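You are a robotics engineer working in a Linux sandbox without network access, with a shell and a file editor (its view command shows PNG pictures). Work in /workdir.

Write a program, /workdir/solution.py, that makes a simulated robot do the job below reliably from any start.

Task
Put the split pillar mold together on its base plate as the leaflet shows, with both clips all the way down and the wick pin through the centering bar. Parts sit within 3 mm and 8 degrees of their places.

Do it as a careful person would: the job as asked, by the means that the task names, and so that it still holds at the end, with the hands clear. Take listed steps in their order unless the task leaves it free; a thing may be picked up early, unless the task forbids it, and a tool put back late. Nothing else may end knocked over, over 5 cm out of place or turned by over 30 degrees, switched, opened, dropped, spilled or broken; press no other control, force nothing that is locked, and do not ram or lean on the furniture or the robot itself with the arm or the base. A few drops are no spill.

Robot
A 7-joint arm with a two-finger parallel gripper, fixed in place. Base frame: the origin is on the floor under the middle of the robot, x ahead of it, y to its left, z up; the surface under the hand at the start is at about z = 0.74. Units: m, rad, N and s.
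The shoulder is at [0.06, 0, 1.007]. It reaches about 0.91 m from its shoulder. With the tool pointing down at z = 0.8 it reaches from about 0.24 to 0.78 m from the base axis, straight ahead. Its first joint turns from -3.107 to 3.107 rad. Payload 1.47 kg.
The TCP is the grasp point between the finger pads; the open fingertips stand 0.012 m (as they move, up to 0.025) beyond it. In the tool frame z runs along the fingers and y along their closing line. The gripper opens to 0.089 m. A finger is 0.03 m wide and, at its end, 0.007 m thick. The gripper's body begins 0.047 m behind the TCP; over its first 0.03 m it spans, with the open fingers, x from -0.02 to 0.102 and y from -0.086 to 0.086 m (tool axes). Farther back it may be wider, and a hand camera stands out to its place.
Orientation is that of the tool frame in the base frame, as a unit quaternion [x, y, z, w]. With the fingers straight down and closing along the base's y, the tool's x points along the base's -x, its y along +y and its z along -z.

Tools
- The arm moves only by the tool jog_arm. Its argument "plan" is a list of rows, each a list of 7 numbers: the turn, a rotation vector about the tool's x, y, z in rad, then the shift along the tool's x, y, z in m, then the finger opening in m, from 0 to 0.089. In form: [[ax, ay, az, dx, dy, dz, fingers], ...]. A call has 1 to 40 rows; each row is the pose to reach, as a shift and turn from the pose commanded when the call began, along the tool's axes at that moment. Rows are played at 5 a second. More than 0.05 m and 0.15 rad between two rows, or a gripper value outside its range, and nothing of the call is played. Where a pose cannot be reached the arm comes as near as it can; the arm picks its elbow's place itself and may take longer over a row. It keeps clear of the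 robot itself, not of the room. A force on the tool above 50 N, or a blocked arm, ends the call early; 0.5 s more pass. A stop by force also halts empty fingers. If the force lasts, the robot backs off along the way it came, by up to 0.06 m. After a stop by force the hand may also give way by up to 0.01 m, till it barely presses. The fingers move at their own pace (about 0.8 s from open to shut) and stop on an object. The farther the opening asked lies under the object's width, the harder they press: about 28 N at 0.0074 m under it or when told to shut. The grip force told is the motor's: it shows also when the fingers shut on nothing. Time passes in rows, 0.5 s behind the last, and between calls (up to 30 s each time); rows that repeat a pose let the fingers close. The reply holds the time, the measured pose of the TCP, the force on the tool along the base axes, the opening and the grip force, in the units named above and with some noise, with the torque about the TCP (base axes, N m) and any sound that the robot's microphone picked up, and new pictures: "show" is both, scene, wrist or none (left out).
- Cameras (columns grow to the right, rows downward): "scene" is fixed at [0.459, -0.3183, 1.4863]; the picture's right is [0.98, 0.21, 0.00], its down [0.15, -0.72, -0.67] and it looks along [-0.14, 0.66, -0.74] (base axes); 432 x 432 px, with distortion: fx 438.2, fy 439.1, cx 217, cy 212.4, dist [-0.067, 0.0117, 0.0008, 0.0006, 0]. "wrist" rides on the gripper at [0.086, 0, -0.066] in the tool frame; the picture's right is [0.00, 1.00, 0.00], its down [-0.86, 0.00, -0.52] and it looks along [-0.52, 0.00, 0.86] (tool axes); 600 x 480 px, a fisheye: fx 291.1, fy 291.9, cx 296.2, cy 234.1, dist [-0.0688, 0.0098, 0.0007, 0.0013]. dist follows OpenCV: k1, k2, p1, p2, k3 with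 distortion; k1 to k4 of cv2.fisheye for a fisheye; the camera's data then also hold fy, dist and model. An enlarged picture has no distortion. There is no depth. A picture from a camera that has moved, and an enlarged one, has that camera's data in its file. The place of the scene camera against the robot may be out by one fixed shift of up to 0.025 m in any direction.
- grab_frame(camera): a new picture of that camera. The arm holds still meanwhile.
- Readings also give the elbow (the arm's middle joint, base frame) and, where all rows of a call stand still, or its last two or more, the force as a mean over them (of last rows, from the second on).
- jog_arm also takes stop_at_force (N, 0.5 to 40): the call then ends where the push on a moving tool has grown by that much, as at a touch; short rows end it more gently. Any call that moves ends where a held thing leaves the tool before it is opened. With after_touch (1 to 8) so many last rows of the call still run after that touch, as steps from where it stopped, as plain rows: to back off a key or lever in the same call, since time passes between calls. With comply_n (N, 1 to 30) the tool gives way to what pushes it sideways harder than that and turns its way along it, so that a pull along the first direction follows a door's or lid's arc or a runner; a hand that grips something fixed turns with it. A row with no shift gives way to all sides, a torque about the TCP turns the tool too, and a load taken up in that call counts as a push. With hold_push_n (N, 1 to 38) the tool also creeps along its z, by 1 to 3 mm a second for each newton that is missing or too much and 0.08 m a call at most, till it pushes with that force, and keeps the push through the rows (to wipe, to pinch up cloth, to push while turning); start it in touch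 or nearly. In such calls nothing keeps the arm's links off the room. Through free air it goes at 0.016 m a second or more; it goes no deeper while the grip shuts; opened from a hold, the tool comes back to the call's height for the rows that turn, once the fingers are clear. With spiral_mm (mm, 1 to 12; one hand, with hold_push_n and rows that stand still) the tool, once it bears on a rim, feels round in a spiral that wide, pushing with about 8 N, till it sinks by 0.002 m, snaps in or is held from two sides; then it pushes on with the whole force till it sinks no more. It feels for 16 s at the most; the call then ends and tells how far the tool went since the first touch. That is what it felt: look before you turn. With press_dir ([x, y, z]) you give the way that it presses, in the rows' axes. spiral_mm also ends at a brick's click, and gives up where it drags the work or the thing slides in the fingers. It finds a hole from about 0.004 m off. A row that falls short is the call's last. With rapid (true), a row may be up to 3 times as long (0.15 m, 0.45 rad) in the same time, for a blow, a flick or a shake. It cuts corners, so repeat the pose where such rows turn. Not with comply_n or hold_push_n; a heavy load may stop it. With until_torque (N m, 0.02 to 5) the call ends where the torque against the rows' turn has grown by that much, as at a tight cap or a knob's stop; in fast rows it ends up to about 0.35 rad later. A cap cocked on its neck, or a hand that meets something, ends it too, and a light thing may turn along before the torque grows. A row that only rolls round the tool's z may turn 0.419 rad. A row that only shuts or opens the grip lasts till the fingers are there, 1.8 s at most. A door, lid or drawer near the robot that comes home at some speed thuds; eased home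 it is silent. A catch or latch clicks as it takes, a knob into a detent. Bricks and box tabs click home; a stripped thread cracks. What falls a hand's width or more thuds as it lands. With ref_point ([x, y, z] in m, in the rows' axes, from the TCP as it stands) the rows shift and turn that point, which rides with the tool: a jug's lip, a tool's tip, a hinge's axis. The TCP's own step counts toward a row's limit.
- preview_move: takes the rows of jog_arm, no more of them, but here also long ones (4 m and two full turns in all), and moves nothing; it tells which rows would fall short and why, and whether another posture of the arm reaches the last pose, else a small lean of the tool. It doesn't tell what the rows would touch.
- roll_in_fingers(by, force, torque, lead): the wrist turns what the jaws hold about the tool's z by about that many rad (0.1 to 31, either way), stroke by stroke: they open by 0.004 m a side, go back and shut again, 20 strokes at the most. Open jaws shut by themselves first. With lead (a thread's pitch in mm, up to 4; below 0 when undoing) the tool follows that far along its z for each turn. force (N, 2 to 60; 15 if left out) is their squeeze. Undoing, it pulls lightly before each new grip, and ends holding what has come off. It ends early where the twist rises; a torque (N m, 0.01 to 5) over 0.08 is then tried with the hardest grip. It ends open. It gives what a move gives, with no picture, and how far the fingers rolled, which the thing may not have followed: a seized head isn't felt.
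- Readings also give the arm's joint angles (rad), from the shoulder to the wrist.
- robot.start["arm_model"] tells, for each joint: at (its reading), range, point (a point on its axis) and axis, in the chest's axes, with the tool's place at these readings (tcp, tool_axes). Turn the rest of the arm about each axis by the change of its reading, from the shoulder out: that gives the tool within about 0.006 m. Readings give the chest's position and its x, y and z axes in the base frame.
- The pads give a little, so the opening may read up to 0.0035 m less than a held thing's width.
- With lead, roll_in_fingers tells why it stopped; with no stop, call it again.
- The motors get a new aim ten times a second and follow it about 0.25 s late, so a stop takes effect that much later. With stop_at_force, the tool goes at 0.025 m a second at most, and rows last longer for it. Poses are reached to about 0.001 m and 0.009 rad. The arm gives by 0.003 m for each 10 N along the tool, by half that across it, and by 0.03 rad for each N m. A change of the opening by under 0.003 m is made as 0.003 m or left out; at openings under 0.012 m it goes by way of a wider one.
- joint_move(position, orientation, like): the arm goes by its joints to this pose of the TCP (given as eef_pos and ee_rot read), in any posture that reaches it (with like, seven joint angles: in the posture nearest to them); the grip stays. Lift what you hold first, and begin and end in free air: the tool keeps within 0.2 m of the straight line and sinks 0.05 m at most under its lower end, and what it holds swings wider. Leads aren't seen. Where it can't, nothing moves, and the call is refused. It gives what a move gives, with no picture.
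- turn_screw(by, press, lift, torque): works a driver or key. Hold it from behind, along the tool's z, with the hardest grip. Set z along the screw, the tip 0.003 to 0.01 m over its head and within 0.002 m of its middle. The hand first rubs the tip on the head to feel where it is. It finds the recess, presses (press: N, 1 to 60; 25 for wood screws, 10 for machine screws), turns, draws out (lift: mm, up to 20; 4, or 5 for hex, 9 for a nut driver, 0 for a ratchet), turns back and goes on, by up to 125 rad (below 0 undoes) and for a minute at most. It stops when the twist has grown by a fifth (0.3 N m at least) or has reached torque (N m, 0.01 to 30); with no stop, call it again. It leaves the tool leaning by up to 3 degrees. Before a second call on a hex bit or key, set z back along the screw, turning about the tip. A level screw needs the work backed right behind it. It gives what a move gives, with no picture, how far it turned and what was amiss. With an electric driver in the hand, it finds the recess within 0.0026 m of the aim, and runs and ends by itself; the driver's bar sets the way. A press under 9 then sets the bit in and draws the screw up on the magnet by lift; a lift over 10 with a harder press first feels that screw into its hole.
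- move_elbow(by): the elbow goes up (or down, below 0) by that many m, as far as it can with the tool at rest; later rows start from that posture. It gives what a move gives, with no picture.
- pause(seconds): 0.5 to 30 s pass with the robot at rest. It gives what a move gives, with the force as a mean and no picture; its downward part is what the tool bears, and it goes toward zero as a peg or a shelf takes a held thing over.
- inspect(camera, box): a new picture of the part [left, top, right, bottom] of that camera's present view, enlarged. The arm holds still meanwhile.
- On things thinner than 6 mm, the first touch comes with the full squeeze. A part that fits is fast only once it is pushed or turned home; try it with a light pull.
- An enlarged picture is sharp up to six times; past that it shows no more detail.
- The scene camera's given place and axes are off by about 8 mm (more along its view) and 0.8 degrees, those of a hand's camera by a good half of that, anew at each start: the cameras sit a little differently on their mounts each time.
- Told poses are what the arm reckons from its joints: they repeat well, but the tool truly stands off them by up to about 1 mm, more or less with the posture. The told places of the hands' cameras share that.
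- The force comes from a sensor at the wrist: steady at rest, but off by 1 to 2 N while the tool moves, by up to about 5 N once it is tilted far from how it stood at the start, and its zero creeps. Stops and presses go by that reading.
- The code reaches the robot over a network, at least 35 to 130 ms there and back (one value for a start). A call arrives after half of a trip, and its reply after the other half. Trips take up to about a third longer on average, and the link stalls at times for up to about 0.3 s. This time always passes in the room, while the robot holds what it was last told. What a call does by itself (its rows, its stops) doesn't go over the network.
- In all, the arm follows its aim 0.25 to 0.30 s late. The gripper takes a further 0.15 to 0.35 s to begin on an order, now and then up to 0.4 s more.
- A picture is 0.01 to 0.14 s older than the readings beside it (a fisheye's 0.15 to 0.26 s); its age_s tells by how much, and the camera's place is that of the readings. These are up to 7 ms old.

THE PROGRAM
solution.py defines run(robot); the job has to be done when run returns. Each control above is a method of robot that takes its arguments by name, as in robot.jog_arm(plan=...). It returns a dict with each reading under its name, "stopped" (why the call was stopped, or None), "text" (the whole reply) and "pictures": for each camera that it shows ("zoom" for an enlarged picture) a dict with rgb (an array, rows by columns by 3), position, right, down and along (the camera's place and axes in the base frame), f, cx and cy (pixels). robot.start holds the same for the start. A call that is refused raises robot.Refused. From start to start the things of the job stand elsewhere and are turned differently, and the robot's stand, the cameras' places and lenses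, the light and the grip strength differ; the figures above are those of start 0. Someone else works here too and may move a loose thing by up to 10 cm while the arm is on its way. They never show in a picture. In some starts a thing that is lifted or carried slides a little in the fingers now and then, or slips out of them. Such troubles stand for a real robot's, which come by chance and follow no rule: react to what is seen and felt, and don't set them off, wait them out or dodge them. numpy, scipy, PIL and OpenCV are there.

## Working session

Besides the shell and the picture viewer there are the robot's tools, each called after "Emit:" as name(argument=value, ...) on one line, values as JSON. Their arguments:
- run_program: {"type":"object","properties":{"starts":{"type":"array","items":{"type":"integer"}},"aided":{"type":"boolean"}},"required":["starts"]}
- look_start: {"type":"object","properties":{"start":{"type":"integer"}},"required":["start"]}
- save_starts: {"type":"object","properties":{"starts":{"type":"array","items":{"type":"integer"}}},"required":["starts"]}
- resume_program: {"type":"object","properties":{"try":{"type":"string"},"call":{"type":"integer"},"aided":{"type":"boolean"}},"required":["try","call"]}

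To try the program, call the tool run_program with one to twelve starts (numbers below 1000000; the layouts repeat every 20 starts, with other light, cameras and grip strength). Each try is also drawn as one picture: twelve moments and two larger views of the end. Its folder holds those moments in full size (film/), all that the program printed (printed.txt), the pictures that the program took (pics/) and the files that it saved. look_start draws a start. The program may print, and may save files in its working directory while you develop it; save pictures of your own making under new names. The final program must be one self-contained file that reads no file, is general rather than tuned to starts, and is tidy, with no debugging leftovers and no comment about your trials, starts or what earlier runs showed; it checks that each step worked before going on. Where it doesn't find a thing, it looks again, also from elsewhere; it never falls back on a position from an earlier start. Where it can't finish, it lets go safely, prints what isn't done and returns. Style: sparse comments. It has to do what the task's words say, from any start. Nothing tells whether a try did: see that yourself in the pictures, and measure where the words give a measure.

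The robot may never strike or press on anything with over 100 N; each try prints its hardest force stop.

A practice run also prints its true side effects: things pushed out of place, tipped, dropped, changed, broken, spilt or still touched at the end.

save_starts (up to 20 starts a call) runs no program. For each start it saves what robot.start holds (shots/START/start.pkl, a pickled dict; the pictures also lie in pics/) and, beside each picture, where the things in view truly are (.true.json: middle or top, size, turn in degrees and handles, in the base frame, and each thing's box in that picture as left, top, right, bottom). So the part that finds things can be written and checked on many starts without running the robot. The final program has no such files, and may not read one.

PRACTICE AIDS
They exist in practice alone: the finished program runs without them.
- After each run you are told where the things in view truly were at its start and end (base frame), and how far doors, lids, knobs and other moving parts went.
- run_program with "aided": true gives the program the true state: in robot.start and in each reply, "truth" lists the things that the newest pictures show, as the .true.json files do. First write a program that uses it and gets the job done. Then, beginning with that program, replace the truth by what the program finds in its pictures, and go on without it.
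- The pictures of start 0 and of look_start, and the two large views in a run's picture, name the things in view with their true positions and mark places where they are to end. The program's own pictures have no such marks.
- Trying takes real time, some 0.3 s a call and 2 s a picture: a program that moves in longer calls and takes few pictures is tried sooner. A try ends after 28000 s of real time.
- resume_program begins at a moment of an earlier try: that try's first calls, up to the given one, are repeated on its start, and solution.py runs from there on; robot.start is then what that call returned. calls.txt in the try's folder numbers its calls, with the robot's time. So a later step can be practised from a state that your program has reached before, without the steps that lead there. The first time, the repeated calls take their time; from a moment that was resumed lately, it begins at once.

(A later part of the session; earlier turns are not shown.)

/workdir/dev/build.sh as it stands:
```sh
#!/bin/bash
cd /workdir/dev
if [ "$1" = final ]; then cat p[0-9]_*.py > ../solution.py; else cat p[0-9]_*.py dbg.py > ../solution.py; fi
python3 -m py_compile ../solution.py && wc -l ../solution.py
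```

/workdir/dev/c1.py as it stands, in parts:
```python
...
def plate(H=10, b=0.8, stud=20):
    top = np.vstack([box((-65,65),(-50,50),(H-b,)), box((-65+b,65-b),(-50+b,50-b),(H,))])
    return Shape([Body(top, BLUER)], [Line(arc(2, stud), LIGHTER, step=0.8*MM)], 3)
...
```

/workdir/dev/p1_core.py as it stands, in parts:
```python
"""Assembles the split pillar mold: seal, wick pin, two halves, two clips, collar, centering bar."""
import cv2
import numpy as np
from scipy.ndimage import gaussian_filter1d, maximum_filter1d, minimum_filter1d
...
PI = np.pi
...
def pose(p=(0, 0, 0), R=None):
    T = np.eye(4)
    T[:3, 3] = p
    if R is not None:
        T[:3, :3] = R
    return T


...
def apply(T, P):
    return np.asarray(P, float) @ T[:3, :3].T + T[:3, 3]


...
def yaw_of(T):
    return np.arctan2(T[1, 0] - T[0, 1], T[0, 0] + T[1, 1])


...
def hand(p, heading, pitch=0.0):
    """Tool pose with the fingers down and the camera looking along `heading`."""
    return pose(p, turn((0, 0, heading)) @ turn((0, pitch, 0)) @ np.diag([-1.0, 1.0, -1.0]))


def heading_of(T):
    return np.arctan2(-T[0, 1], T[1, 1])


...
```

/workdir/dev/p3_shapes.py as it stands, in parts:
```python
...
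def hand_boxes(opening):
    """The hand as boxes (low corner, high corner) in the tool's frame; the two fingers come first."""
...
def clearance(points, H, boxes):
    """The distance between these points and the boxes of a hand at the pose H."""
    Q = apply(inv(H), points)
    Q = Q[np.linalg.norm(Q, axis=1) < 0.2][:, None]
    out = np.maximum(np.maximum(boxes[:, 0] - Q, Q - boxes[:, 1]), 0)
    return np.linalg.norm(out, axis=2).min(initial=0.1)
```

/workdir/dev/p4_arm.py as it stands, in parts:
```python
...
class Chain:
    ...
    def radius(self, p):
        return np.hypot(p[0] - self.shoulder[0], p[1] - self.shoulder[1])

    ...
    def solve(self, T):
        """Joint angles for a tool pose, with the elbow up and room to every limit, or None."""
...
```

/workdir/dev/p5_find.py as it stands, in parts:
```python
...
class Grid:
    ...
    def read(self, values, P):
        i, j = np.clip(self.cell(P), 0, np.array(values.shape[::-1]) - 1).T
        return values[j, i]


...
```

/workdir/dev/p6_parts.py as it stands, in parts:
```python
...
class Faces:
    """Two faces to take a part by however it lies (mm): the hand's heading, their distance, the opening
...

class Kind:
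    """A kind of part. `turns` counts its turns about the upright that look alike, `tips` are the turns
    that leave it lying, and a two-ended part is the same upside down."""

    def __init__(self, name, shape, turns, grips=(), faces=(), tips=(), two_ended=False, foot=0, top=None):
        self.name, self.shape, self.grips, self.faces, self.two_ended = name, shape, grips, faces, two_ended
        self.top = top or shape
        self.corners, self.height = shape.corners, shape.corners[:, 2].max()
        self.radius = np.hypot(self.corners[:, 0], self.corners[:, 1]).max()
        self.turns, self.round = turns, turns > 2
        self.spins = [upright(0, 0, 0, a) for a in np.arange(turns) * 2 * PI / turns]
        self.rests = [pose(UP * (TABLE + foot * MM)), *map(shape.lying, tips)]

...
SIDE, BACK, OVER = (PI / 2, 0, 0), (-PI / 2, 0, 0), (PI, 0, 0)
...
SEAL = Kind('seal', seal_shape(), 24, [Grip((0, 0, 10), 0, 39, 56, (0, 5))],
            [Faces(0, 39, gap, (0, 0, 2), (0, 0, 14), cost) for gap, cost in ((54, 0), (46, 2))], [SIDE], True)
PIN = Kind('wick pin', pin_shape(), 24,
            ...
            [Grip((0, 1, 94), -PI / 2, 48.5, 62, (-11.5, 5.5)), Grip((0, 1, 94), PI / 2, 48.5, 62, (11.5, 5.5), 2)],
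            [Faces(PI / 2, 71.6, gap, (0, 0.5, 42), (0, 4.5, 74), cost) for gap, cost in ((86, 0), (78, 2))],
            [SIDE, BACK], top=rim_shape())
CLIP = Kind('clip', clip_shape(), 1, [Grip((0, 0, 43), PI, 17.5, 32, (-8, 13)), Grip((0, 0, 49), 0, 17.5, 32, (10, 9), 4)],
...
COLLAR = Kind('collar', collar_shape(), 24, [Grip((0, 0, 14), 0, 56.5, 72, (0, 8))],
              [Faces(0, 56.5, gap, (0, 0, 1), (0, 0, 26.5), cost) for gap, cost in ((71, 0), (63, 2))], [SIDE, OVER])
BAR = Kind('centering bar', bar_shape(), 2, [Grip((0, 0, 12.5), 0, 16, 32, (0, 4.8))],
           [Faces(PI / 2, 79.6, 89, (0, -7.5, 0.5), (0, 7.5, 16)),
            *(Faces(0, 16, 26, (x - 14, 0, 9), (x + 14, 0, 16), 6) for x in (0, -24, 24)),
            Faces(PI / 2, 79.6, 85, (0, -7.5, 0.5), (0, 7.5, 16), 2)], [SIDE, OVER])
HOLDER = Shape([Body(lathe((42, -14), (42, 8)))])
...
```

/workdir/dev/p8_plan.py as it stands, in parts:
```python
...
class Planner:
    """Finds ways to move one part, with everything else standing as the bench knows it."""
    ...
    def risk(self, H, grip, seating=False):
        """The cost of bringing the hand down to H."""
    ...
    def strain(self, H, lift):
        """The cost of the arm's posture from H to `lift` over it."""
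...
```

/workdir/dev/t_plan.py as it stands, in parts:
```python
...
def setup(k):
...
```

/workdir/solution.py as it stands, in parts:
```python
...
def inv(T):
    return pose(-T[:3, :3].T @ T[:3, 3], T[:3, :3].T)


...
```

View /workdir/view/a.png

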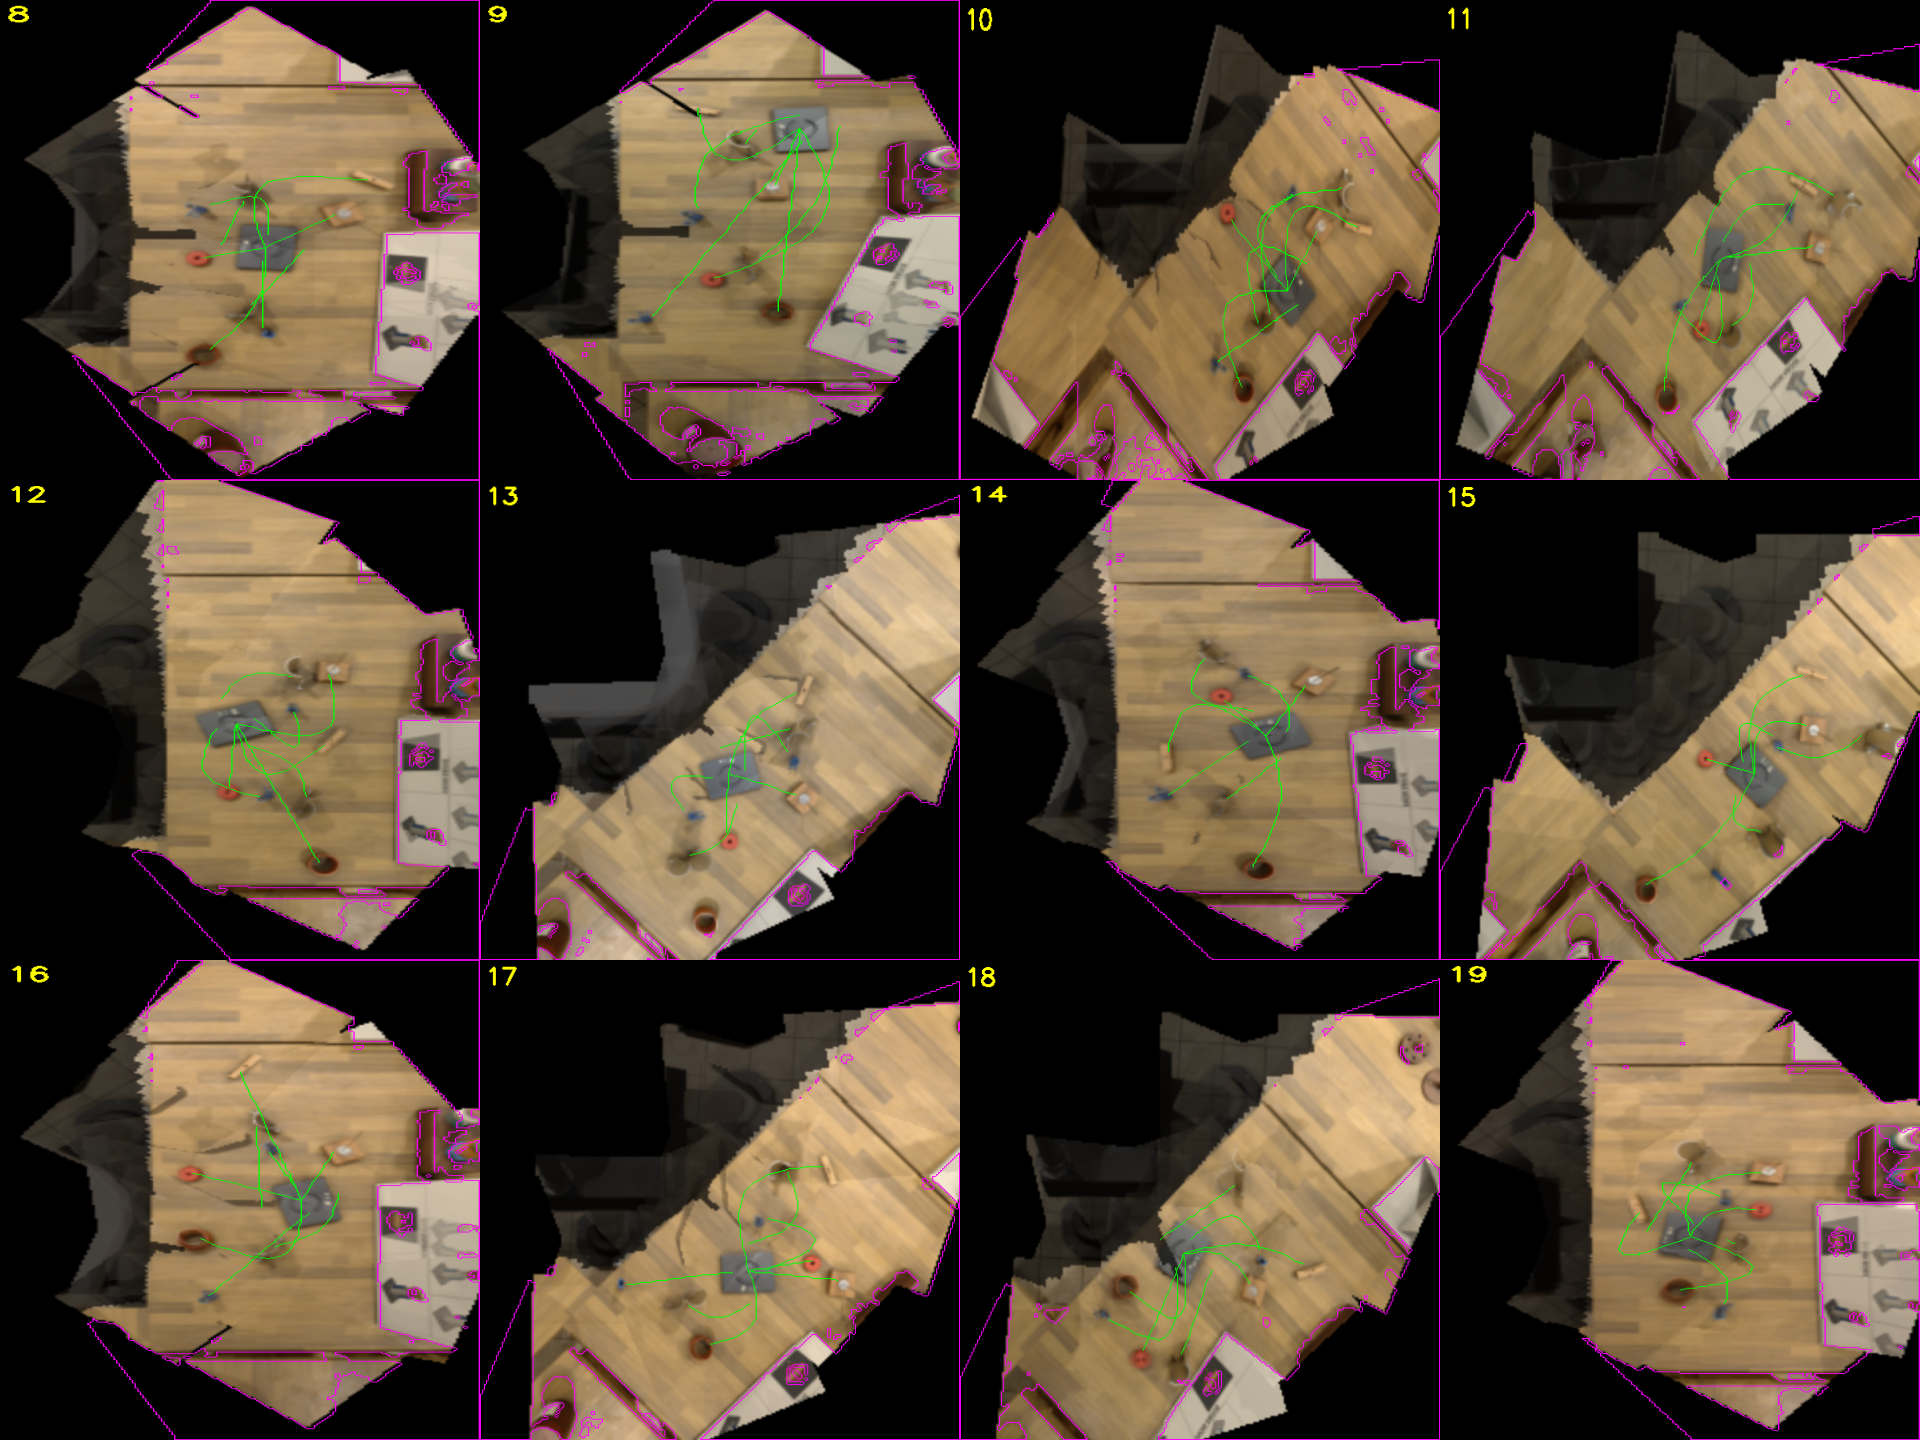

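```bash
cd /workdir/dev && cat > g2.py <<'EOF'
from t_plan import *
job, sv, things = setup(5)
for step in job.steps[:-1]:
    for s in step:
        part=next(p for p in job.parts if p.kind is s.kind and not p.seat)
        part.seat, s.part, part.pose = s, part, job.plate.pose @ s.pose
bar=job.parts[-1]; pl=Planner(job,bar); print(bar.pose[:3,3], job.plate.pose[:3,3], job.chain.radius(bar.pose[:3,3]))
for pitch in BAR.grips[0].pitches:
    for spin in BAR.spins:
        H=bar.pose@spin@BAR.grips[0].hand(pitch)
        print(pitch, np.degrees(heading_of(H)).round(), pl.risk(H,BAR.grips[0]), clearance(pl.built,H,hand_boxes(0.032)), pl.strain(H,0.06), job.chain.solve(H))
EOF
python3 g2.py
```

```text
[ 0.328 -0.037  0.74 ] [ 0.429 -0.024  0.74 ] 0.27073689178979654
0 90.0 inf 0.0 0.007947013125874484 [-0.139 -0.212  0.003  2.952  0.002  0.401  1.433]
0 -90.0 inf 0.0 0.013020964145536622 [-0.132 -0.212 -0.006  2.953 -0.003  0.401 -1.705]
0.1 90.0 inf 0.0 0.2228300775955992 [-0.214 -0.216  0.111  2.956 -0.197  0.396  1.647]
0.1 -90.0 inf 0.0009762151652829253 0.19551850697193832 [-0.075 -0.204 -0.098  2.936  0.189  0.432 -1.914]
-0.1 90.0 inf 0.0009762151652829253 0.17823971198409738 [-0.082 -0.203 -0.089  2.935  0.193  0.433  1.225]
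-0.1 -90.0 inf 0.0 0.20472810359041396 [-0.206 -0.216  0.102  2.957 -0.202  0.396 -1.491]
0.2 90.0 inf 0.0 0.4000153550444267 [-0.265 -0.215  0.2    2.948 -0.394  0.419  1.863]
0.2 -90.0 inf 0.0009762151652829253 0.2939665021624963 [-0.066 -0.188 -0.147  2.908  0.363  0.49  -2.109]
-0.2 90.0 inf 0.0009762151652829253 0.2777883635066734 [-0.074 -0.188 -0.139  2.908  0.367  0.49   1.031]
-0.2 -90.0 inf 0.0 0.3811685584191648 [-0.257 -0.215  0.191  2.948 -0.398  0.42  -1.276]
0.3 90.0 inf 0.0 0.45254256295776757 [-0.234 -0.198  0.226  2.926 -0.585  0.475  2.091]
0.3 -90.0 inf 0.0009762151652829253 0.3382721151414325 [-0.137 -0.154 -0.139  2.867  0.511  0.57  -2.297]
-0.3 90.0 inf 0.0009762151652829253 0.31750936798810037 [-0.143 -0.153 -0.133  2.867  0.513  0.571  0.844]
-0.3 -90.0 inf 0.0 0.43564754770187736 [-0.226 -0.198  0.218  2.926 -0.588  0.476 -1.048]
0.4 90.0 inf 0.00010922033919522761 0.5152526591945521 [-0.121 -0.164  0.184  2.894 -0.743  0.562  2.296]
0.4 -90.0 inf 0.0009762151652829253 0.3524535859923285 [-0.25  -0.106 -0.096  2.82   0.616  0.665 -2.451]
0.5 90.0 inf 0.0009762151652829253 0.5215535152236129 [ 0.027 -0.118  0.119  2.858 -0.847  0.665  2.461]
0.5 -90.0 inf 0.0009762151652829253 0.30822189846538983 [-0.377 -0.048 -0.044  2.769  0.68   0.765 -2.571]
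```

```bash
cd /workdir/dev && cat >> g2.py <<'EOF'
print('---')
H=bar.pose@BAR.spins[1]@BAR.grips[0].hand(0)
for gap in (0.032,0.023):
  for b in hand_boxes(gap):
    Q=apply(inv(H),pl.built); d=np.linalg.norm(np.maximum(np.maximum(b[0]-Q,Q-b[1]),0),axis=1); k=d.argmin()
    print(gap,b.ravel()*1e3,round(d[k]*1e3,1),apply(inv(job.plate.pose),pl.built[k])*1e3)
print(np.degrees(yaw_of(job.plate.pose)))
EOF
python3 g2.py | sed -n '/---/,$p'; cat old/p6_job_022.py | grep -n "Grip(" 
```

```text
---
0.032 [-15.     16.    -20.447  15.     29.     24.553] 0.0 [-64.35  -42.494  13.   ]
0.032 [-15.    -29.    -20.447  15.    -16.     24.553] 42.8 [-64.35 -49.5   13.  ]
0.032 [-13.     16.    -50.447  13.     58.    -23.447] 2.5 [-39.95  -8.7   73.8 ]
0.032 [-13.    -58.    -50.447  13.    -16.    -23.447] 61.0 [-64.35 -49.5   13.  ]
0.032 [ -20.  -50. -140.   20.   50.  -47.] 10.1 [-39.95  -8.7   88.8 ]
0.032 [  20.  -30. -140.  115.   30.  -55.] 30.7 [-39.95  -8.7   88.8 ]
0.032 [ -55.  -30. -140.  -20.   30. -100.] 50.3 [-20.366 -19.531 129.5  ]
0.023 [-15.     11.5   -20.057  15.     24.5    24.943] 3.8 [-64.35  -42.494  13.   ]
0.023 [-15.    -24.5   -20.057  15.    -11.5    24.943] 38.3 [-64.35 -49.5   13.  ]
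0.023 [-13.     11.5   -50.057  13.     53.5   -23.057] 6.7 [-39.95  -8.7   73.8 ]
0.023 [-13.    -53.5   -50.057  13.    -11.5   -23.057] 57.6 [-64.35 -49.5   13.  ]
0.023 [ -20.  -50. -140.   20.   50.  -47.] 10.1 [-39.95  -8.7   88.8 ]
0.023 [  20.  -30. -140.  115.   30.  -55.] 30.7 [-39.95  -8.7   88.8 ]
0.023 [ -55.  -30. -140.  -20.   30. -100.] 50.3 [-20.366 -19.531 129.5  ]
-14.0
32:SEAL = Kind('seal', seal_shape(), 24, [Grip((0, 0, 12), 0, 39, 56, (0, 4))])
33:PIN = Kind('wick pin', pin_shape(), 24, [Grip((0, 0, 112), 0, 4, 26, (0, 15))], foot=14)
34:HALF = Kind('half', half_shape(), 1, [Grip((0, 1, 94), -PI / 2, 48.5, 62, (-11, 5.5)),
35:                                      Grip((0, 1, 94), PI / 2, 48.5, 62, (11, 5.5), cost=2)])
36:CLIP = Kind('clip', clip_shape(), 1, [Grip((0, 0, 49), PI, 17.5, 32, (-8, 9)),
37:                                      Grip((0, 0, 49), 0, 17.5, 32, (10, 9), cost=4)])
38:COLLAR = Kind('collar', collar_shape(), 24, [Grip((0, 0, 21.5), 0, 56.5, 72, (0, 6))])
39:BAR = Kind('centering bar', bar_shape(), 2, [Grip((0, 0, 12.5), 0, 16, 32, (0, 4.8))])
```

```bash
cd /workdir/dev && python3 - <<'EOF'
s=open('p6_parts.py').read()
s=s.replace('''class Kind:
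''','''def snug(grip):
    """The same grip for a tight spot, with the fingers opened only just enough."""
    other = copy(grip)
    other.gap, other.cost = max(grip.width + 0.0065, 0.013), grip.cost + 2
    return other


class Kind:
''')
s=s.replace('''        self.name, self.shape, self.grips, self.faces, self.two_ended = name, shape, grips, faces, two_ended
        self.top = top or shape
''','''        self.name, self.shape, self.top, self.two_ended = name, shape, top or shape, two_ended
        self.grips, self.faces = [*grips, *map(snug, grips)], [*faces, *map(snug, faces)]
''')
s=s.replace("[Faces(0, 39, gap, (0, 0, 2), (0, 0, 14), cost) for gap, cost in ((54, 0), (46, 2))]","[Faces(0, 39, 54, (0, 0, 2), (0, 0, 14))]")
s=s.replace("""[Faces(PI / 2, 71.6, gap, (0, 0.5, 42), (0, 4.5, 74), cost) for gap, cost in ((86, 0), (78, 2))],
            [SIDE""","""[Faces(PI / 2, 71.6, 86, (0, 0.5, 42), (0, 4.5, 74))], [SIDE""")
s=s.replace("[Faces(0, 56.5, gap, (0, 0, 1), (0, 0, 26.5), cost) for gap, cost in ((71, 0), (63, 2))]","[Faces(0, 56.5, 71, (0, 0, 1), (0, 0, 26.5))]")
s=s.replace(""" for x in (0, -24, 24)),
            Faces(PI / 2, 79.6, 85, (0, -7.5, 0.5), (0, 7.5, 16), 2)], [SIDE""",""" for x in (0, -24, 24))], [SIDE""")
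open('p6_parts.py','w').write(s)
s=open('p1_core.py').read().replace("import cv2\n","from copy import copy\n\nimport cv2\n",1); open('p1_core.py','w').write(s)
EOF
python3 t_plan.py 5 6 13 15; ./build.sh
```

```text
5 seal c0.1 h36/39 (0+0s); wick c0.0 h44/51 (0+0s); half c1.2 h22/42 (0+0s); half c2.3 h22/42 (0+0s); clip c2.7 h35/175 (0+0s); clip c2.9 h30/135 (0+0s); coll c0.2 h22/175 (0+0s); cent c6.8 h74/167 (0+0s)
6 seal c0.1 h35/35 (0+0s); wick c0.0 h43/51 (0+0s); half c2.0 NONE (0+1s); half c4.6 h23/42 (0+0s); clip c2.5 h62/135 (0+0s); clip c2.6 h44/135 (0+0s); coll c0.2 h94/175 (0+0s); cent c0.4 h44/175 (0+0s)
13 seal c0.0 h35/35 (0+0s); wick c0.0 h44/51 (0+0s); half c1.2 h35/42 (0+0s); half c2.2 h22/42 (0+0s); clip c2.5 h39/135 (0+0s); clip c2.5 h26/135 (0+0s); coll c3.4 NONE (4+1s); cent c0.1 h56/175 (0+0s)
15 seal c0.1 h35/35 (0+0s); wick c0.0 h44/51 (0+0s); half c2.6 h33/42 (1+0s); half c4.3 h22/80 (0+0s); clip c3.1 NONE (0+1s); clip c5.4 h36/135 (0+0s); coll c0.2 h44/175 (0+0s); cent c0.3 h53/175 (0+0s)
1782 ../solution.py
```

Emit:
run_program(starts=[20,25])

```text
start 20: the program ran to its end; ended at 428 s after 338 calls; force stops 0; side effects: none; picture: runs/025_start20/film.png
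truly, at the start (base frame, m): mold base plate middle [0.394, 0.378, 0.75], turned -147.0 degrees; mold seal middle [0.195, 0.315, 0.748], turned -1.0 degrees; wick pin middle [0.597, 0.264, 0.82], turned -56.0 degrees; mold half middle [0.24, 0.456, 0.79], turned -23.0 degrees; mold half middle [0.546, 0.179, 0.79], turned 87.0 degrees; mold clip middle [0.349, 0.194, 0.769], turned -90.0 degrees; mold clip middle [0.178, 0.495, 0.769], turned 143.0 degrees; pouring collar middle [0.119, 0.563, 0.754], turned 176.0 degrees; centering bar middle [0.626, 0.057, 0.748], turned -110.0 degrees; wick pin holder middle [0.597, 0.264, 0.751], turned -56.0 degrees; pillar mold leaflet middle [0.468, 0.639, 0.873], turned -44.0 degrees
truly, at the end (base frame, m): mold base plate middle [0.394, 0.378, 0.75], turned -147.0 degrees; wick pin middle [0.395, 0.378, 0.827], turned -52.0 degrees; mold half middle [0.401, 0.369, 0.803], turned -147.0 degrees; mold half middle [0.388, 0.389, 0.803], turned 33.0 degrees; mold clip middle [0.367, 0.361, 0.8], turned -147.0 degrees; mold clip middle [0.423, 0.398, 0.8], turned 33.0 degrees; pouring collar middle [0.395, 0.379, 0.856], turned -172.0 degrees; centering bar middle [0.395, 0.379, 0.871], turned -147.0 degrees; pillar mold leaflet middle [0.468, 0.639, 0.873], turned -44.0 degrees; wick pin holder middle [0.597, 0.264, 0.751], turned -56.0 degrees; sample candle pair middle [0.771, 0.46, 0.834], turned 135.0 degrees
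The mold is put together.
 | real 511 s

start 25: the program ran to its end; ended at 407 s after 324 calls; force stops 0; side effects: none; picture: runs/025_start25/film.png
truly, at the start (base frame, m): mold base plate middle [0.429, -0.024, 0.75], turned -14.0 degrees; mold seal middle [0.358, 0.114, 0.748], turned -131.0 degrees; wick pin middle [0.648, -0.159, 0.82], turned -86.0 degrees; mold half middle [0.452, 0.099, 0.79], turned -62.0 degrees; mold half middle [0.618, -0.306, 0.79], turned 99.0 degrees; mold clip middle [0.445, -0.254, 0.769], turned -66.0 degrees; mold clip middle [0.452, 0.252, 0.769], turned 89.0 degrees; pouring collar middle [0.569, 0.291, 0.754], turned 10.0 degrees; centering bar middle [0.328, -0.037, 0.748], turned 90.0 degrees; wick pin holder middle [0.648, -0.159, 0.751], turned -86.0 degrees; pillar mold leaflet middle [0.731, 0.123, 0.873], turned -94.0 degrees
truly, at the end (base frame, m): mold base plate middle [0.429, -0.024, 0.75], turned -14.0 degrees; wick pin middle [0.429, -0.024, 0.827], turned -85.0 degrees; mold half middle [0.432, -0.012, 0.803], turned -13.0 degrees; mold half middle [0.426, -0.036, 0.803], turned 167.0 degrees; mold clip middle [0.462, -0.031, 0.8], turned -14.0 degrees; mold clip middle [0.397, -0.016, 0.8], turned 166.0 degrees; pouring collar middle [0.429, -0.024, 0.856], turned 7.0 degrees; centering bar middle [0.43, -0.024, 0.871], turned 166.0 degrees; wick pin holder middle [0.648, -0.159, 0.751], turned -86.0 degrees; pillar mold leaflet middle [0.731, 0.123, 0.873], turned -94.0 degrees; sample candle pair middle [0.82, -0.22, 0.834], turned 90.0 degrees
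The mold is put together.
 | real 459 s
```

```bash
cd /workdir && cut -c1-190 runs/025_start25/trace.txt | grep -v "see base" | sed -n 1,200p
```

```text
   21 detect base plate [428.5 -26.2 740. ] 165.4 
   21 calibrate [ 0.8  2.3  8.1 -3.4  0.7  0.3  2.9 -0.5 -8. ] #18 0.78/1226 
   40 detect seal [357.5 114.2 740. ] -7.1 
   40 detect wick pin [ 647.9 -159.1  754. ] -3.3 
   40 detect half [441.1  92.7 740. ] -62.2 
   40 detect half [ 630.4 -303.8  740. ] 99.5 
   40 detect clip [451.9 251.8 740. ] 89.5 
   40 detect clip [ 444.7 -254.2  740. ] -65.5 
   40 detect collar [569.1 290.7 740. ] 2.5 
   40 detect centering bar [328.  -36.7 740. ] 90.4 
   40 choose ---- seal seat cost 0.1 lean 0.0 -> 0.0 
   53 see seal True [357.7 114.3 740. ] -18.9 #19 0.67/98 0.67/98 
   55 see seal True [358.3 114.3 740. ] -19.7 #20 0.62/98 0.67/98 
   56 play True z 0.7691 F [-0.2, -0.4, -0.1] o 0.0559   
   60 see_held True o 0.0387 at [-0.   0.4 28.9] axis [-0.1 -0.3] bias -0.2 #21 0.81/69 
   40 pick o 0.0387 
   62 route z 0.804..0.838 n 13 
   65 see_held True o 0.0387 at [-0.3  0.5 28.9] axis [ 0.8 -0.3] bias 0.5 #22 0.85/69 
   68 see_held True o 0.0387 at [-0.3  0.5 29. ] axis [ 0.9 -0.3] bias 0.4 #24 0.83/69 
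   69 play False z 0.7846 F [0.5, -0.5, 0.4] o 0.0387 stopped in row 11: the force on the tool changed by as much as was ask  
   62 insert seal short 2.6 
   78 play False z 0.7966 F [-0.2, -0.1, -0.1] o 0.0200 stopped in row 9: the force on the tool changed by as much as was aske  
   78 push F [-2.7  0.2 20.1] 
   75 press press seal 0.0 
   97 inspect_seat seal True [-0.5  0.9  2.2 -0.2 -0.1  0.1] #27 0.86/98 0.86/98 
   62 place ok 
   98 choose ---- wick pin seat cost 0.0 lean 0.0 -> 0.0 
  108 see wick pin True [ 647.9 -158.6  754. ] -3.2 #28 0.64/163 0.64/162 
  109 see wick pin True [ 647.8 -158.7  754. ] -4.2 #29 0.65/162 0.65/162 
  110 play True z 0.8754 F [0.2, -0.7, -0.1] o 0.0265   
  115 see_held True o 0.0039 at [  0.1   0.  121.3] axis [0.  0.2] bias -0.7 #30 0.64/129 
   98 pick o 0.0039 
  117 route z 0.883..0.912 n 15 
  121 see_held True o 0.0039 at [  0.1   0.1 121.3] axis [0.1 0.2] bias -0.5 #31 0.64/129 
  124 see_held True o 0.0039 at [  0.1   0.1 121.2] axis [0.1 0.2] bias -0.4 #33 0.65/129 
  125 play False z 0.8823 F [-0.5, 0.6, 0.5] o 0.0039 stopped in row 13: the force on the tool changed by as much as was ask  
  117 insert wick pin short 0.1 
  131 inspect_seat wick pin True [ 0.1 -0.   1.6  0.1 -0.2  0.2] #36 0.73/163 0.72/163 
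  117 place ok 
  132 choose ---- half seat cost 1.2 lean 0.0 -> 0.0 
  140 see half True [ 630.4 -304.3  740. ] 99.2 #37 0.67/235 0.67/235 
  141 see half True [ 630.3 -303.9  740. ] 99.3 #38 0.65/237 0.65/237 
  143 play True z 0.8512 F [-0.1, -0.2, 0.2] o 0.0619   
  146 see_held True o 0.0489 at [-12.7   0.1 111.2] axis [0.2 0.1] bias -0.9 #39 0.64/190 
  132 pick o 0.0489 
  148 route z 0.873..0.893 n 16 
  152 see_held True o 0.0489 at [-12.5   0.1 111. ] axis [0.1 0.1] bias 0.3 #40 0.65/190 
  155 play True z 0.8932 F [0.1, -0.3, -1.1] o 0.0489   
  156 see_held True o 0.0489 at [-12.7   0.1 111. ] axis [0.1 0.1] bias 0.2 #42 0.53/190 0.30/189 0.22/223 0.34/195 0.35/181 0.24/192 0.20/177 
  157 play True z 0.8810 F [-0.2, -0.2, -1.0] o 0.0489   
  160 play True z 0.8770 F [-0.1, 0.1, -1.0] o 0.0489   
  161 play False z 0.8645 F [-0.6, -0.1, 0.4] o 0.0489 stopped in row 10: the force on the tool changed by as much as was ask  
  148 insert half short 0.4 
  167 inspect_seat half True [-0.1 -0.2  0.5 -0.1 -0.1 -0.3] #45 0.67/101 0.67/101 
  148 place ok 
  168 choose ---- half seat cost 2.3 lean 6.0 -> 6.0 
  173 see half True [441.1  92.3 740. ] -62.2 #46 0.66/236 0.66/236 
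  175 see half True [440.9  92.4 740. ] -62.2 #47 0.61/238 0.61/238 
  176 play True z 0.8504 F [0.2, -0.2, -0.2] o 0.0619   
  180 see_held True o 0.0489 at [ -3.1   0.5 111.5] axis [-5.5 -0. ] bias -0.9 #48 0.66/193 
  168 pick o 0.0489 
  182 route z 0.873..0.893 n 9 
  184 see_held True o 0.0489 at [ -3.    0.4 111.4] axis [-5.6 -0. ] bias 0.4 #49 0.61/193 
  186 play True z 0.8932 F [0.0, 0.0, -1.0] o 0.0489   
  188 see_held True o 0.0489 at [ -3.2   0.4 111.5] axis [-5.5 -0. ] bias 0.1 #51 0.54/193 0.37/193 0.24/227 0.27/199 0.35/185 0.16/192 0.17/184 
  189 play True z 0.8813 F [0.0, -0.3, -1.1] o 0.0489   
  191 play True z 0.8772 F [0.0, -0.3, -1.5] o 0.0489   
  193 play False z 0.8640 F [0.5, -0.9, -0.3] o 0.0489 stopped in row 10: the force on the tool changed by as much as was ask  
  182 insert half short -0.0 
  199 inspect_seat half True [-0.1 -0.1  0.8 -0.1 -0.1  0.2] #54 0.54/101 0.54/101 
  182 place ok 
  200 choose ---- clip seat cost 2.7 lean 0.0 -> 0.0 
  206 see clip True [ 444.2 -254.   740. ] -65.6 #55 0.81/199 0.81/199 
  208 see clip True [ 444.5 -254.4  740. ] -65.7 #56 0.80/199 0.80/199 
  209 play True z 0.7946 F [0.1, 0.1, -0.1] o 0.0320   
  214 see_held True o 0.0177 at [-7.9  0.4 54.7] axis [0.  0.1] bias -0.1 #57 0.72/98 
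  200 pick o 0.0177 
  215 route z 0.817..0.929 n 21 
  220 see_held True o 0.0177 at [-8.   0.4 54.6] axis [0.3 0.1] bias -0.5 #58 0.74/98 
  223 see_held True o 0.0177 at [-8.   0.4 54.6] axis [0.3 0.2] bias -0.5 #60 0.79/97 
  224 play False z 0.8258 F [-0.1, -0.4, 0.6] o 0.0177 stopped in row 39: the force on the tool changed by as much as was ask  
  215 insert clip short 0.2 
  239 play False z 0.8540 F [-0.1, 0.0, 0.2] o 0.0120 stopped in row 12: the force on the tool changed by as much as was ask  
  239 push F [-2.3 -0.8 19.5] 
  236 press press clip 0.2 
  258 inspect_seat clip True [ 1.5  0.6  1.3  0.1  0.5 -0.1] #63 0.84/199 0.66/199 
  215 place ok 
  258 choose ---- clip seat cost 2.9 lean 0.0 -> 0.0 
  266 see clip True [452.5 251.9 740. ] 89.9 #64 0.82/199 0.82/199 
  268 see clip True [452.4 251.5 740. ] 89.8 #65 0.79/199 0.79/199 
  269 play True z 0.7948 F [-0.2, -0.2, -0.2] o 0.0320   
  274 see_held True o 0.0177 at [-8.1  0.3 54.9] axis [-0.1  0.2] bias -0.5 #66 0.71/98 
  258 pick o 0.0177 
  275 route z 0.817..0.969 n 22 
  280 see_held True o 0.0177 at [-8.1  0.3 54.8] axis [-0.1  0.3] bias -0.1 #67 0.64/97 
  284 see_held True o 0.0177 at [-8.2  0.3 54.8] axis [0.  0.3] bias -0.2 #69 0.63/97 
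  285 play False z 0.8260 F [0.2, 0.0, -0.2] o 0.0177 stopped in row 39: the force on the tool changed by as much as was ask  
  275 insert clip short 0.2 
  300 play False z 0.8542 F [-0.1, 0.0, -0.1] o 0.0120 stopped in row 11: the force on the tool changed by as much as was ask  
  300 push F [-2.5  0.7 19.1] 
  297 press press clip -0.0 
  317 inspect_seat clip True [0.4 0.1 1.8 0.2 0.5 0.1] #72 0.83/199 0.83/199 
  275 place ok 
  318 choose ---- collar seat cost 0.2 lean 0.0 -> 0.0 
  326 see collar True [570.1 290.3 740. ] 7.5 #73 0.59/165 0.54/165 
  328 see collar True [570.  290.3 740. ] 3.7 #74 0.64/165 0.64/165 
  329 play True z 0.7682 F [0.1, 0.0, -0.2] o 0.0720   
  333 see_held True o 0.0572 at [ 0.2  0.4 28.4] axis [-0.2  0.1] bias -1.3 #75 0.76/114 
  318 pick o 0.0572 
  335 route z 0.790..0.943 n 39 
  344 see_held True o 0.0572 at [ 0.2  0.4 28.5] axis [-0.1  0.5] bias -0.5 #76 0.71/114 
  347 see_held True o 0.0572 at [ 0.2  0.4 28.4] axis [-0.1  0.5] bias -0.3 #78 0.73/114 
  348 play False z 0.8706 F [0.3, -0.1, 0.0] o 0.0572 stopped in row 15: the force on the tool changed by as much as was ask  
  335 insert collar short 0.2 
  355 inspect_seat collar True [-0.8  0.7  1.2  0.1  0.5  0.1] #81 0.79/165 0.79/165 
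  335 place ok 
  356 choose ---- centering bar seat cost 6.5 lean 0.0 -> 0.0 
  366 see centering bar True [327.8 -36.6 740. ] 90.3 #82 0.78/126 0.78/126 
  367 see centering bar True [328.  -36.6 740. ] 90.4 #83 0.73/126 0.73/126 
  368 play True z 0.7724 F [0.2, -0.3, -0.3] o 0.0229   
  372 see_held True o 0.0161 at [-0.1  0.2 32.4] axis [0.1 0.4] bias -0.8 #84 0.75/90 
  356 pick o 0.0161 
  374 route z 0.794..0.940 n 32 
  381 see_held True o 0.0161 at [-0.   0.2 32.3] axis [-0.1  0.5] bias -0.3 #85 0.80/90 
  384 see_held True o 0.0161 at [-0.   0.2 32.3] axis [-0.   0.6] bias -0.3 #87 0.80/90 
  385 play False z 0.8952 F [0.2, -0.2, -0.1] o 0.0161 stopped in row 23: the force on the tool changed by as much as was ask  
  374 insert centering bar short -0.5 
  393 inspect_seat centering bar True [-0.8  0.   0.4  0.  -0.3  0.1] #90 0.80/126 0.58/126 
  374 place ok 
  397 inspect_seat clip True [ 0.2  1.  -2.1 -0.3  0.1 -0.2] #95 0.50/271 0.50/271 
  402 inspect_seat clip True [ 0.   0.2 -0.2  0.1  0.2 -0.2] #97 0.78/199 0.77/199 
  404 inspect_seat centering bar True [-0.8 -0.4 -0.  -0.5 -0.3 -0. ] #99 0.72/147 0.25/144 
```

Emit:
run_program(starts=[23,35,24,26])

```text
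start 23: the program ran to its end; ended at 458 s after 338 calls; force stops 0; side effects: none; picture: runs/026_start23/film.png
truly, at the start (base frame, m): mold base plate middle [0.369, 0.425, 0.75], turned -20.0 degrees; mold seal middle [0.131, 0.482, 0.748], turned 176.0 degrees; wick pin middle [0.587, 0.472, 0.82], turned -81.0 degrees; mold half middle [0.277, 0.618, 0.79], turned -71.0 degrees; mold half middle [0.636, 0.253, 0.79], turned 116.0 degrees; mold clip middle [0.42, 0.257, 0.769], turned -53.0 degrees; mold clip middle [0.223, 0.556, 0.769], turned -168.0 degrees; pouring collar middle [0.112, 0.619, 0.754], turned 8.0 degrees; centering bar middle [0.482, 0.318, 0.748], turned 130.0 degrees
truly, at the end (base frame, m): mold base plate middle [0.369, 0.426, 0.75], turned -20.0 degrees; wick pin middle [0.369, 0.426, 0.827], turned -88.0 degrees; mold half middle [0.374, 0.437, 0.803], turned -20.0 degrees; mold half middle [0.366, 0.414, 0.803], turned 160.0 degrees; mold clip middle [0.338, 0.437, 0.8], turned 160.0 degrees; pouring collar middle [0.37, 0.425, 0.856], turned 19.0 degrees; centering bar middle [0.37, 0.426, 0.871], turned 160.0 degrees; wick pin holder middle [0.587, 0.472, 0.751], turned -81.0 degrees; pillar mold leaflet middle [0.457, 0.738, 0.873], turned -36.0 degrees
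The mold is put together.
 | real 497 s

start 35: the program ran to its end; ended at 500 s after 393 calls; force stops 0; side effects: none; picture: runs/026_start35/film.png
truly, at the start (base frame, m): mold base plate middle [0.479, 0.384, 0.75], turned 43.0 degrees; mold seal middle [0.347, 0.345, 0.748], turned -172.0 degrees; wick pin middle [0.623, 0.268, 0.82], turned -82.0 degrees; mold half middle [0.496, 0.526, 0.79], turned -21.0 degrees; mold half middle [0.777, 0.283, 0.79], turned 125.0 degrees; mold clip middle [0.535, 0.304, 0.769], turned -83.0 degrees; mold clip middle [0.371, 0.625, 0.769], turned 131.0 degrees; pouring collar middle [0.192, 0.658, 0.754], turned 91.0 degrees; centering bar middle [0.622, 0.131, 0.748], turned 18.0 degrees
truly, at the end (base frame, m): mold base plate middle [0.479, 0.384, 0.75], turned 43.0 degrees; wick pin middle [0.479, 0.384, 0.827], turned -79.0 degrees; mold half middle [0.471, 0.393, 0.803], turned 43.0 degrees; mold half middle [0.488, 0.375, 0.803], turned -137.0 degrees; mold clip middle [0.455, 0.361, 0.8], turned -137.0 degrees; mold clip middle [0.504, 0.407, 0.8], turned 43.0 degrees; pouring collar middle [0.479, 0.384, 0.856], turned 97.0 degrees; centering bar middle [0.48, 0.384, 0.871], turned 43.0 degrees; wick pin holder middle [0.623, 0.268, 0.751], turned -82.0 degrees; pillar mold leaflet middle [0.553, 0.739, 0.873], turned -39.0 degrees; sample candle pair middle [0.841, 0.53, 0.834], turned 135.0 degrees
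The half slipped out of the fingers; looking for it.
The mold is put together.
SLIP half; again half | real 540 s

start 24: the program ran to its end; ended at 655 s after 487 calls; force stops 0; side effects: none; picture: runs/026_start24/film.png
truly, at the start (base frame, m): mold base plate middle [0.341, 0.288, 0.75], turned 105.0 degrees; mold seal middle [0.24, 0.641, 0.748], turned -163.0 degrees; wick pin middle [0.463, 0.416, 0.82], turned -79.0 degrees; mold half middle [0.263, 0.432, 0.79], turned 1.0 degrees; mold half middle [0.658, 0.229, 0.79], turned 115.0 degrees; mold clip middle [0.483, 0.269, 0.769], turned -63.0 degrees; mold clip middle [0.182, 0.466, 0.769], turned 123.0 degrees; pouring collar middle [0.115, 0.418, 0.754], turned -124.0 degrees; centering bar middle [0.502, 0.049, 0.748], turned 177.0 degrees
truly, at the end (base frame, m): mold base plate middle [0.341, 0.288, 0.75], turned 105.0 degrees; mold seal middle [0.342, 0.289, 0.761], turned -157.0 degrees; wick pin middle [0.342, 0.288, 0.827], turned -79.0 degrees; mold half middle [0.353, 0.292, 0.803], turned -75.0 degrees; mold half middle [0.329, 0.286, 0.803], turned 105.0 degrees; mold clip middle [0.35, 0.257, 0.8], turned -75.0 degrees; mold clip middle [0.333, 0.322, 0.8], turned 105.0 degrees; pouring collar middle [0.342, 0.288, 0.856], turned -127.0 degrees; centering bar middle [0.342, 0.288, 0.871], turned 105.0 degrees; wick pin holder middle [0.463, 0.415, 0.751], turned -79.0 degrees
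The seal slipped out of the fingers; looking for it.
The half slipped out of the fingers; looking for it.
The mold is put together.
SLIP seal; again seal; SLIP half; again half | real 658 s

start 26: the program ran to its end; ended at 443 s after 341 calls; force stops 0; side effects: none; picture: runs/026_start26/film.png
truly, at the start (base frame, m): mold base plate middle [0.214, 0.46, 0.75], turned -47.0 degrees; mold seal middle [0.176, 0.327, 0.748], turned 68.0 degrees; wick pin middle [0.426, 0.31, 0.82], turned -22.0 degrees; mold half middle [0.344, 0.509, 0.79], turned -40.0 degrees; mold half middle [0.618, 0.222, 0.79], turned 118.0 degrees; mold clip middle [0.275, 0.26, 0.769], turned -71.0 degrees; mold clip middle [0.162, 0.605, 0.769], turned 170.0 degrees; pouring collar middle [0.304, 0.372, 0.754], turned 7.0 degrees; centering bar middle [0.52, 0.264, 0.748], turned -130.0 degrees; wick pin holder middle [0.426, 0.31, 0.751], turned -22.0 degrees
truly, at the end (base frame, m): mold base plate middle [0.214, 0.46, 0.75], turned -47.0 degrees; mold seal middle [0.215, 0.461, 0.761], turned 72.0 degrees; wick pin middle [0.215, 0.46, 0.827], turned -20.0 degrees; mold half middle [0.224, 0.468, 0.803], turned -47.0 degrees; mold half middle [0.206, 0.452, 0.803], turned 133.0 degrees; mold clip middle [0.238, 0.435, 0.8], turned -47.0 degrees; mold clip middle [0.192, 0.485, 0.8], turned 133.0 degrees; pouring collar middle [0.215, 0.46, 0.856], turned 10.0 degrees; centering bar middle [0.215, 0.46, 0.871], turned -47.0 degrees; pillar mold leaflet middle [0.433, 0.657, 0.873], turned -45.0 degrees; wick pin holder middle [0.426, 0.31, 0.751], turned -22.0 degrees; fall candle middle [-0.08, 0.754, 0.824], turned -41.0 degrees
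The mold is put together.
TRAVEL FAILED; TRAVEL FAILED; no route | real 465 s
```

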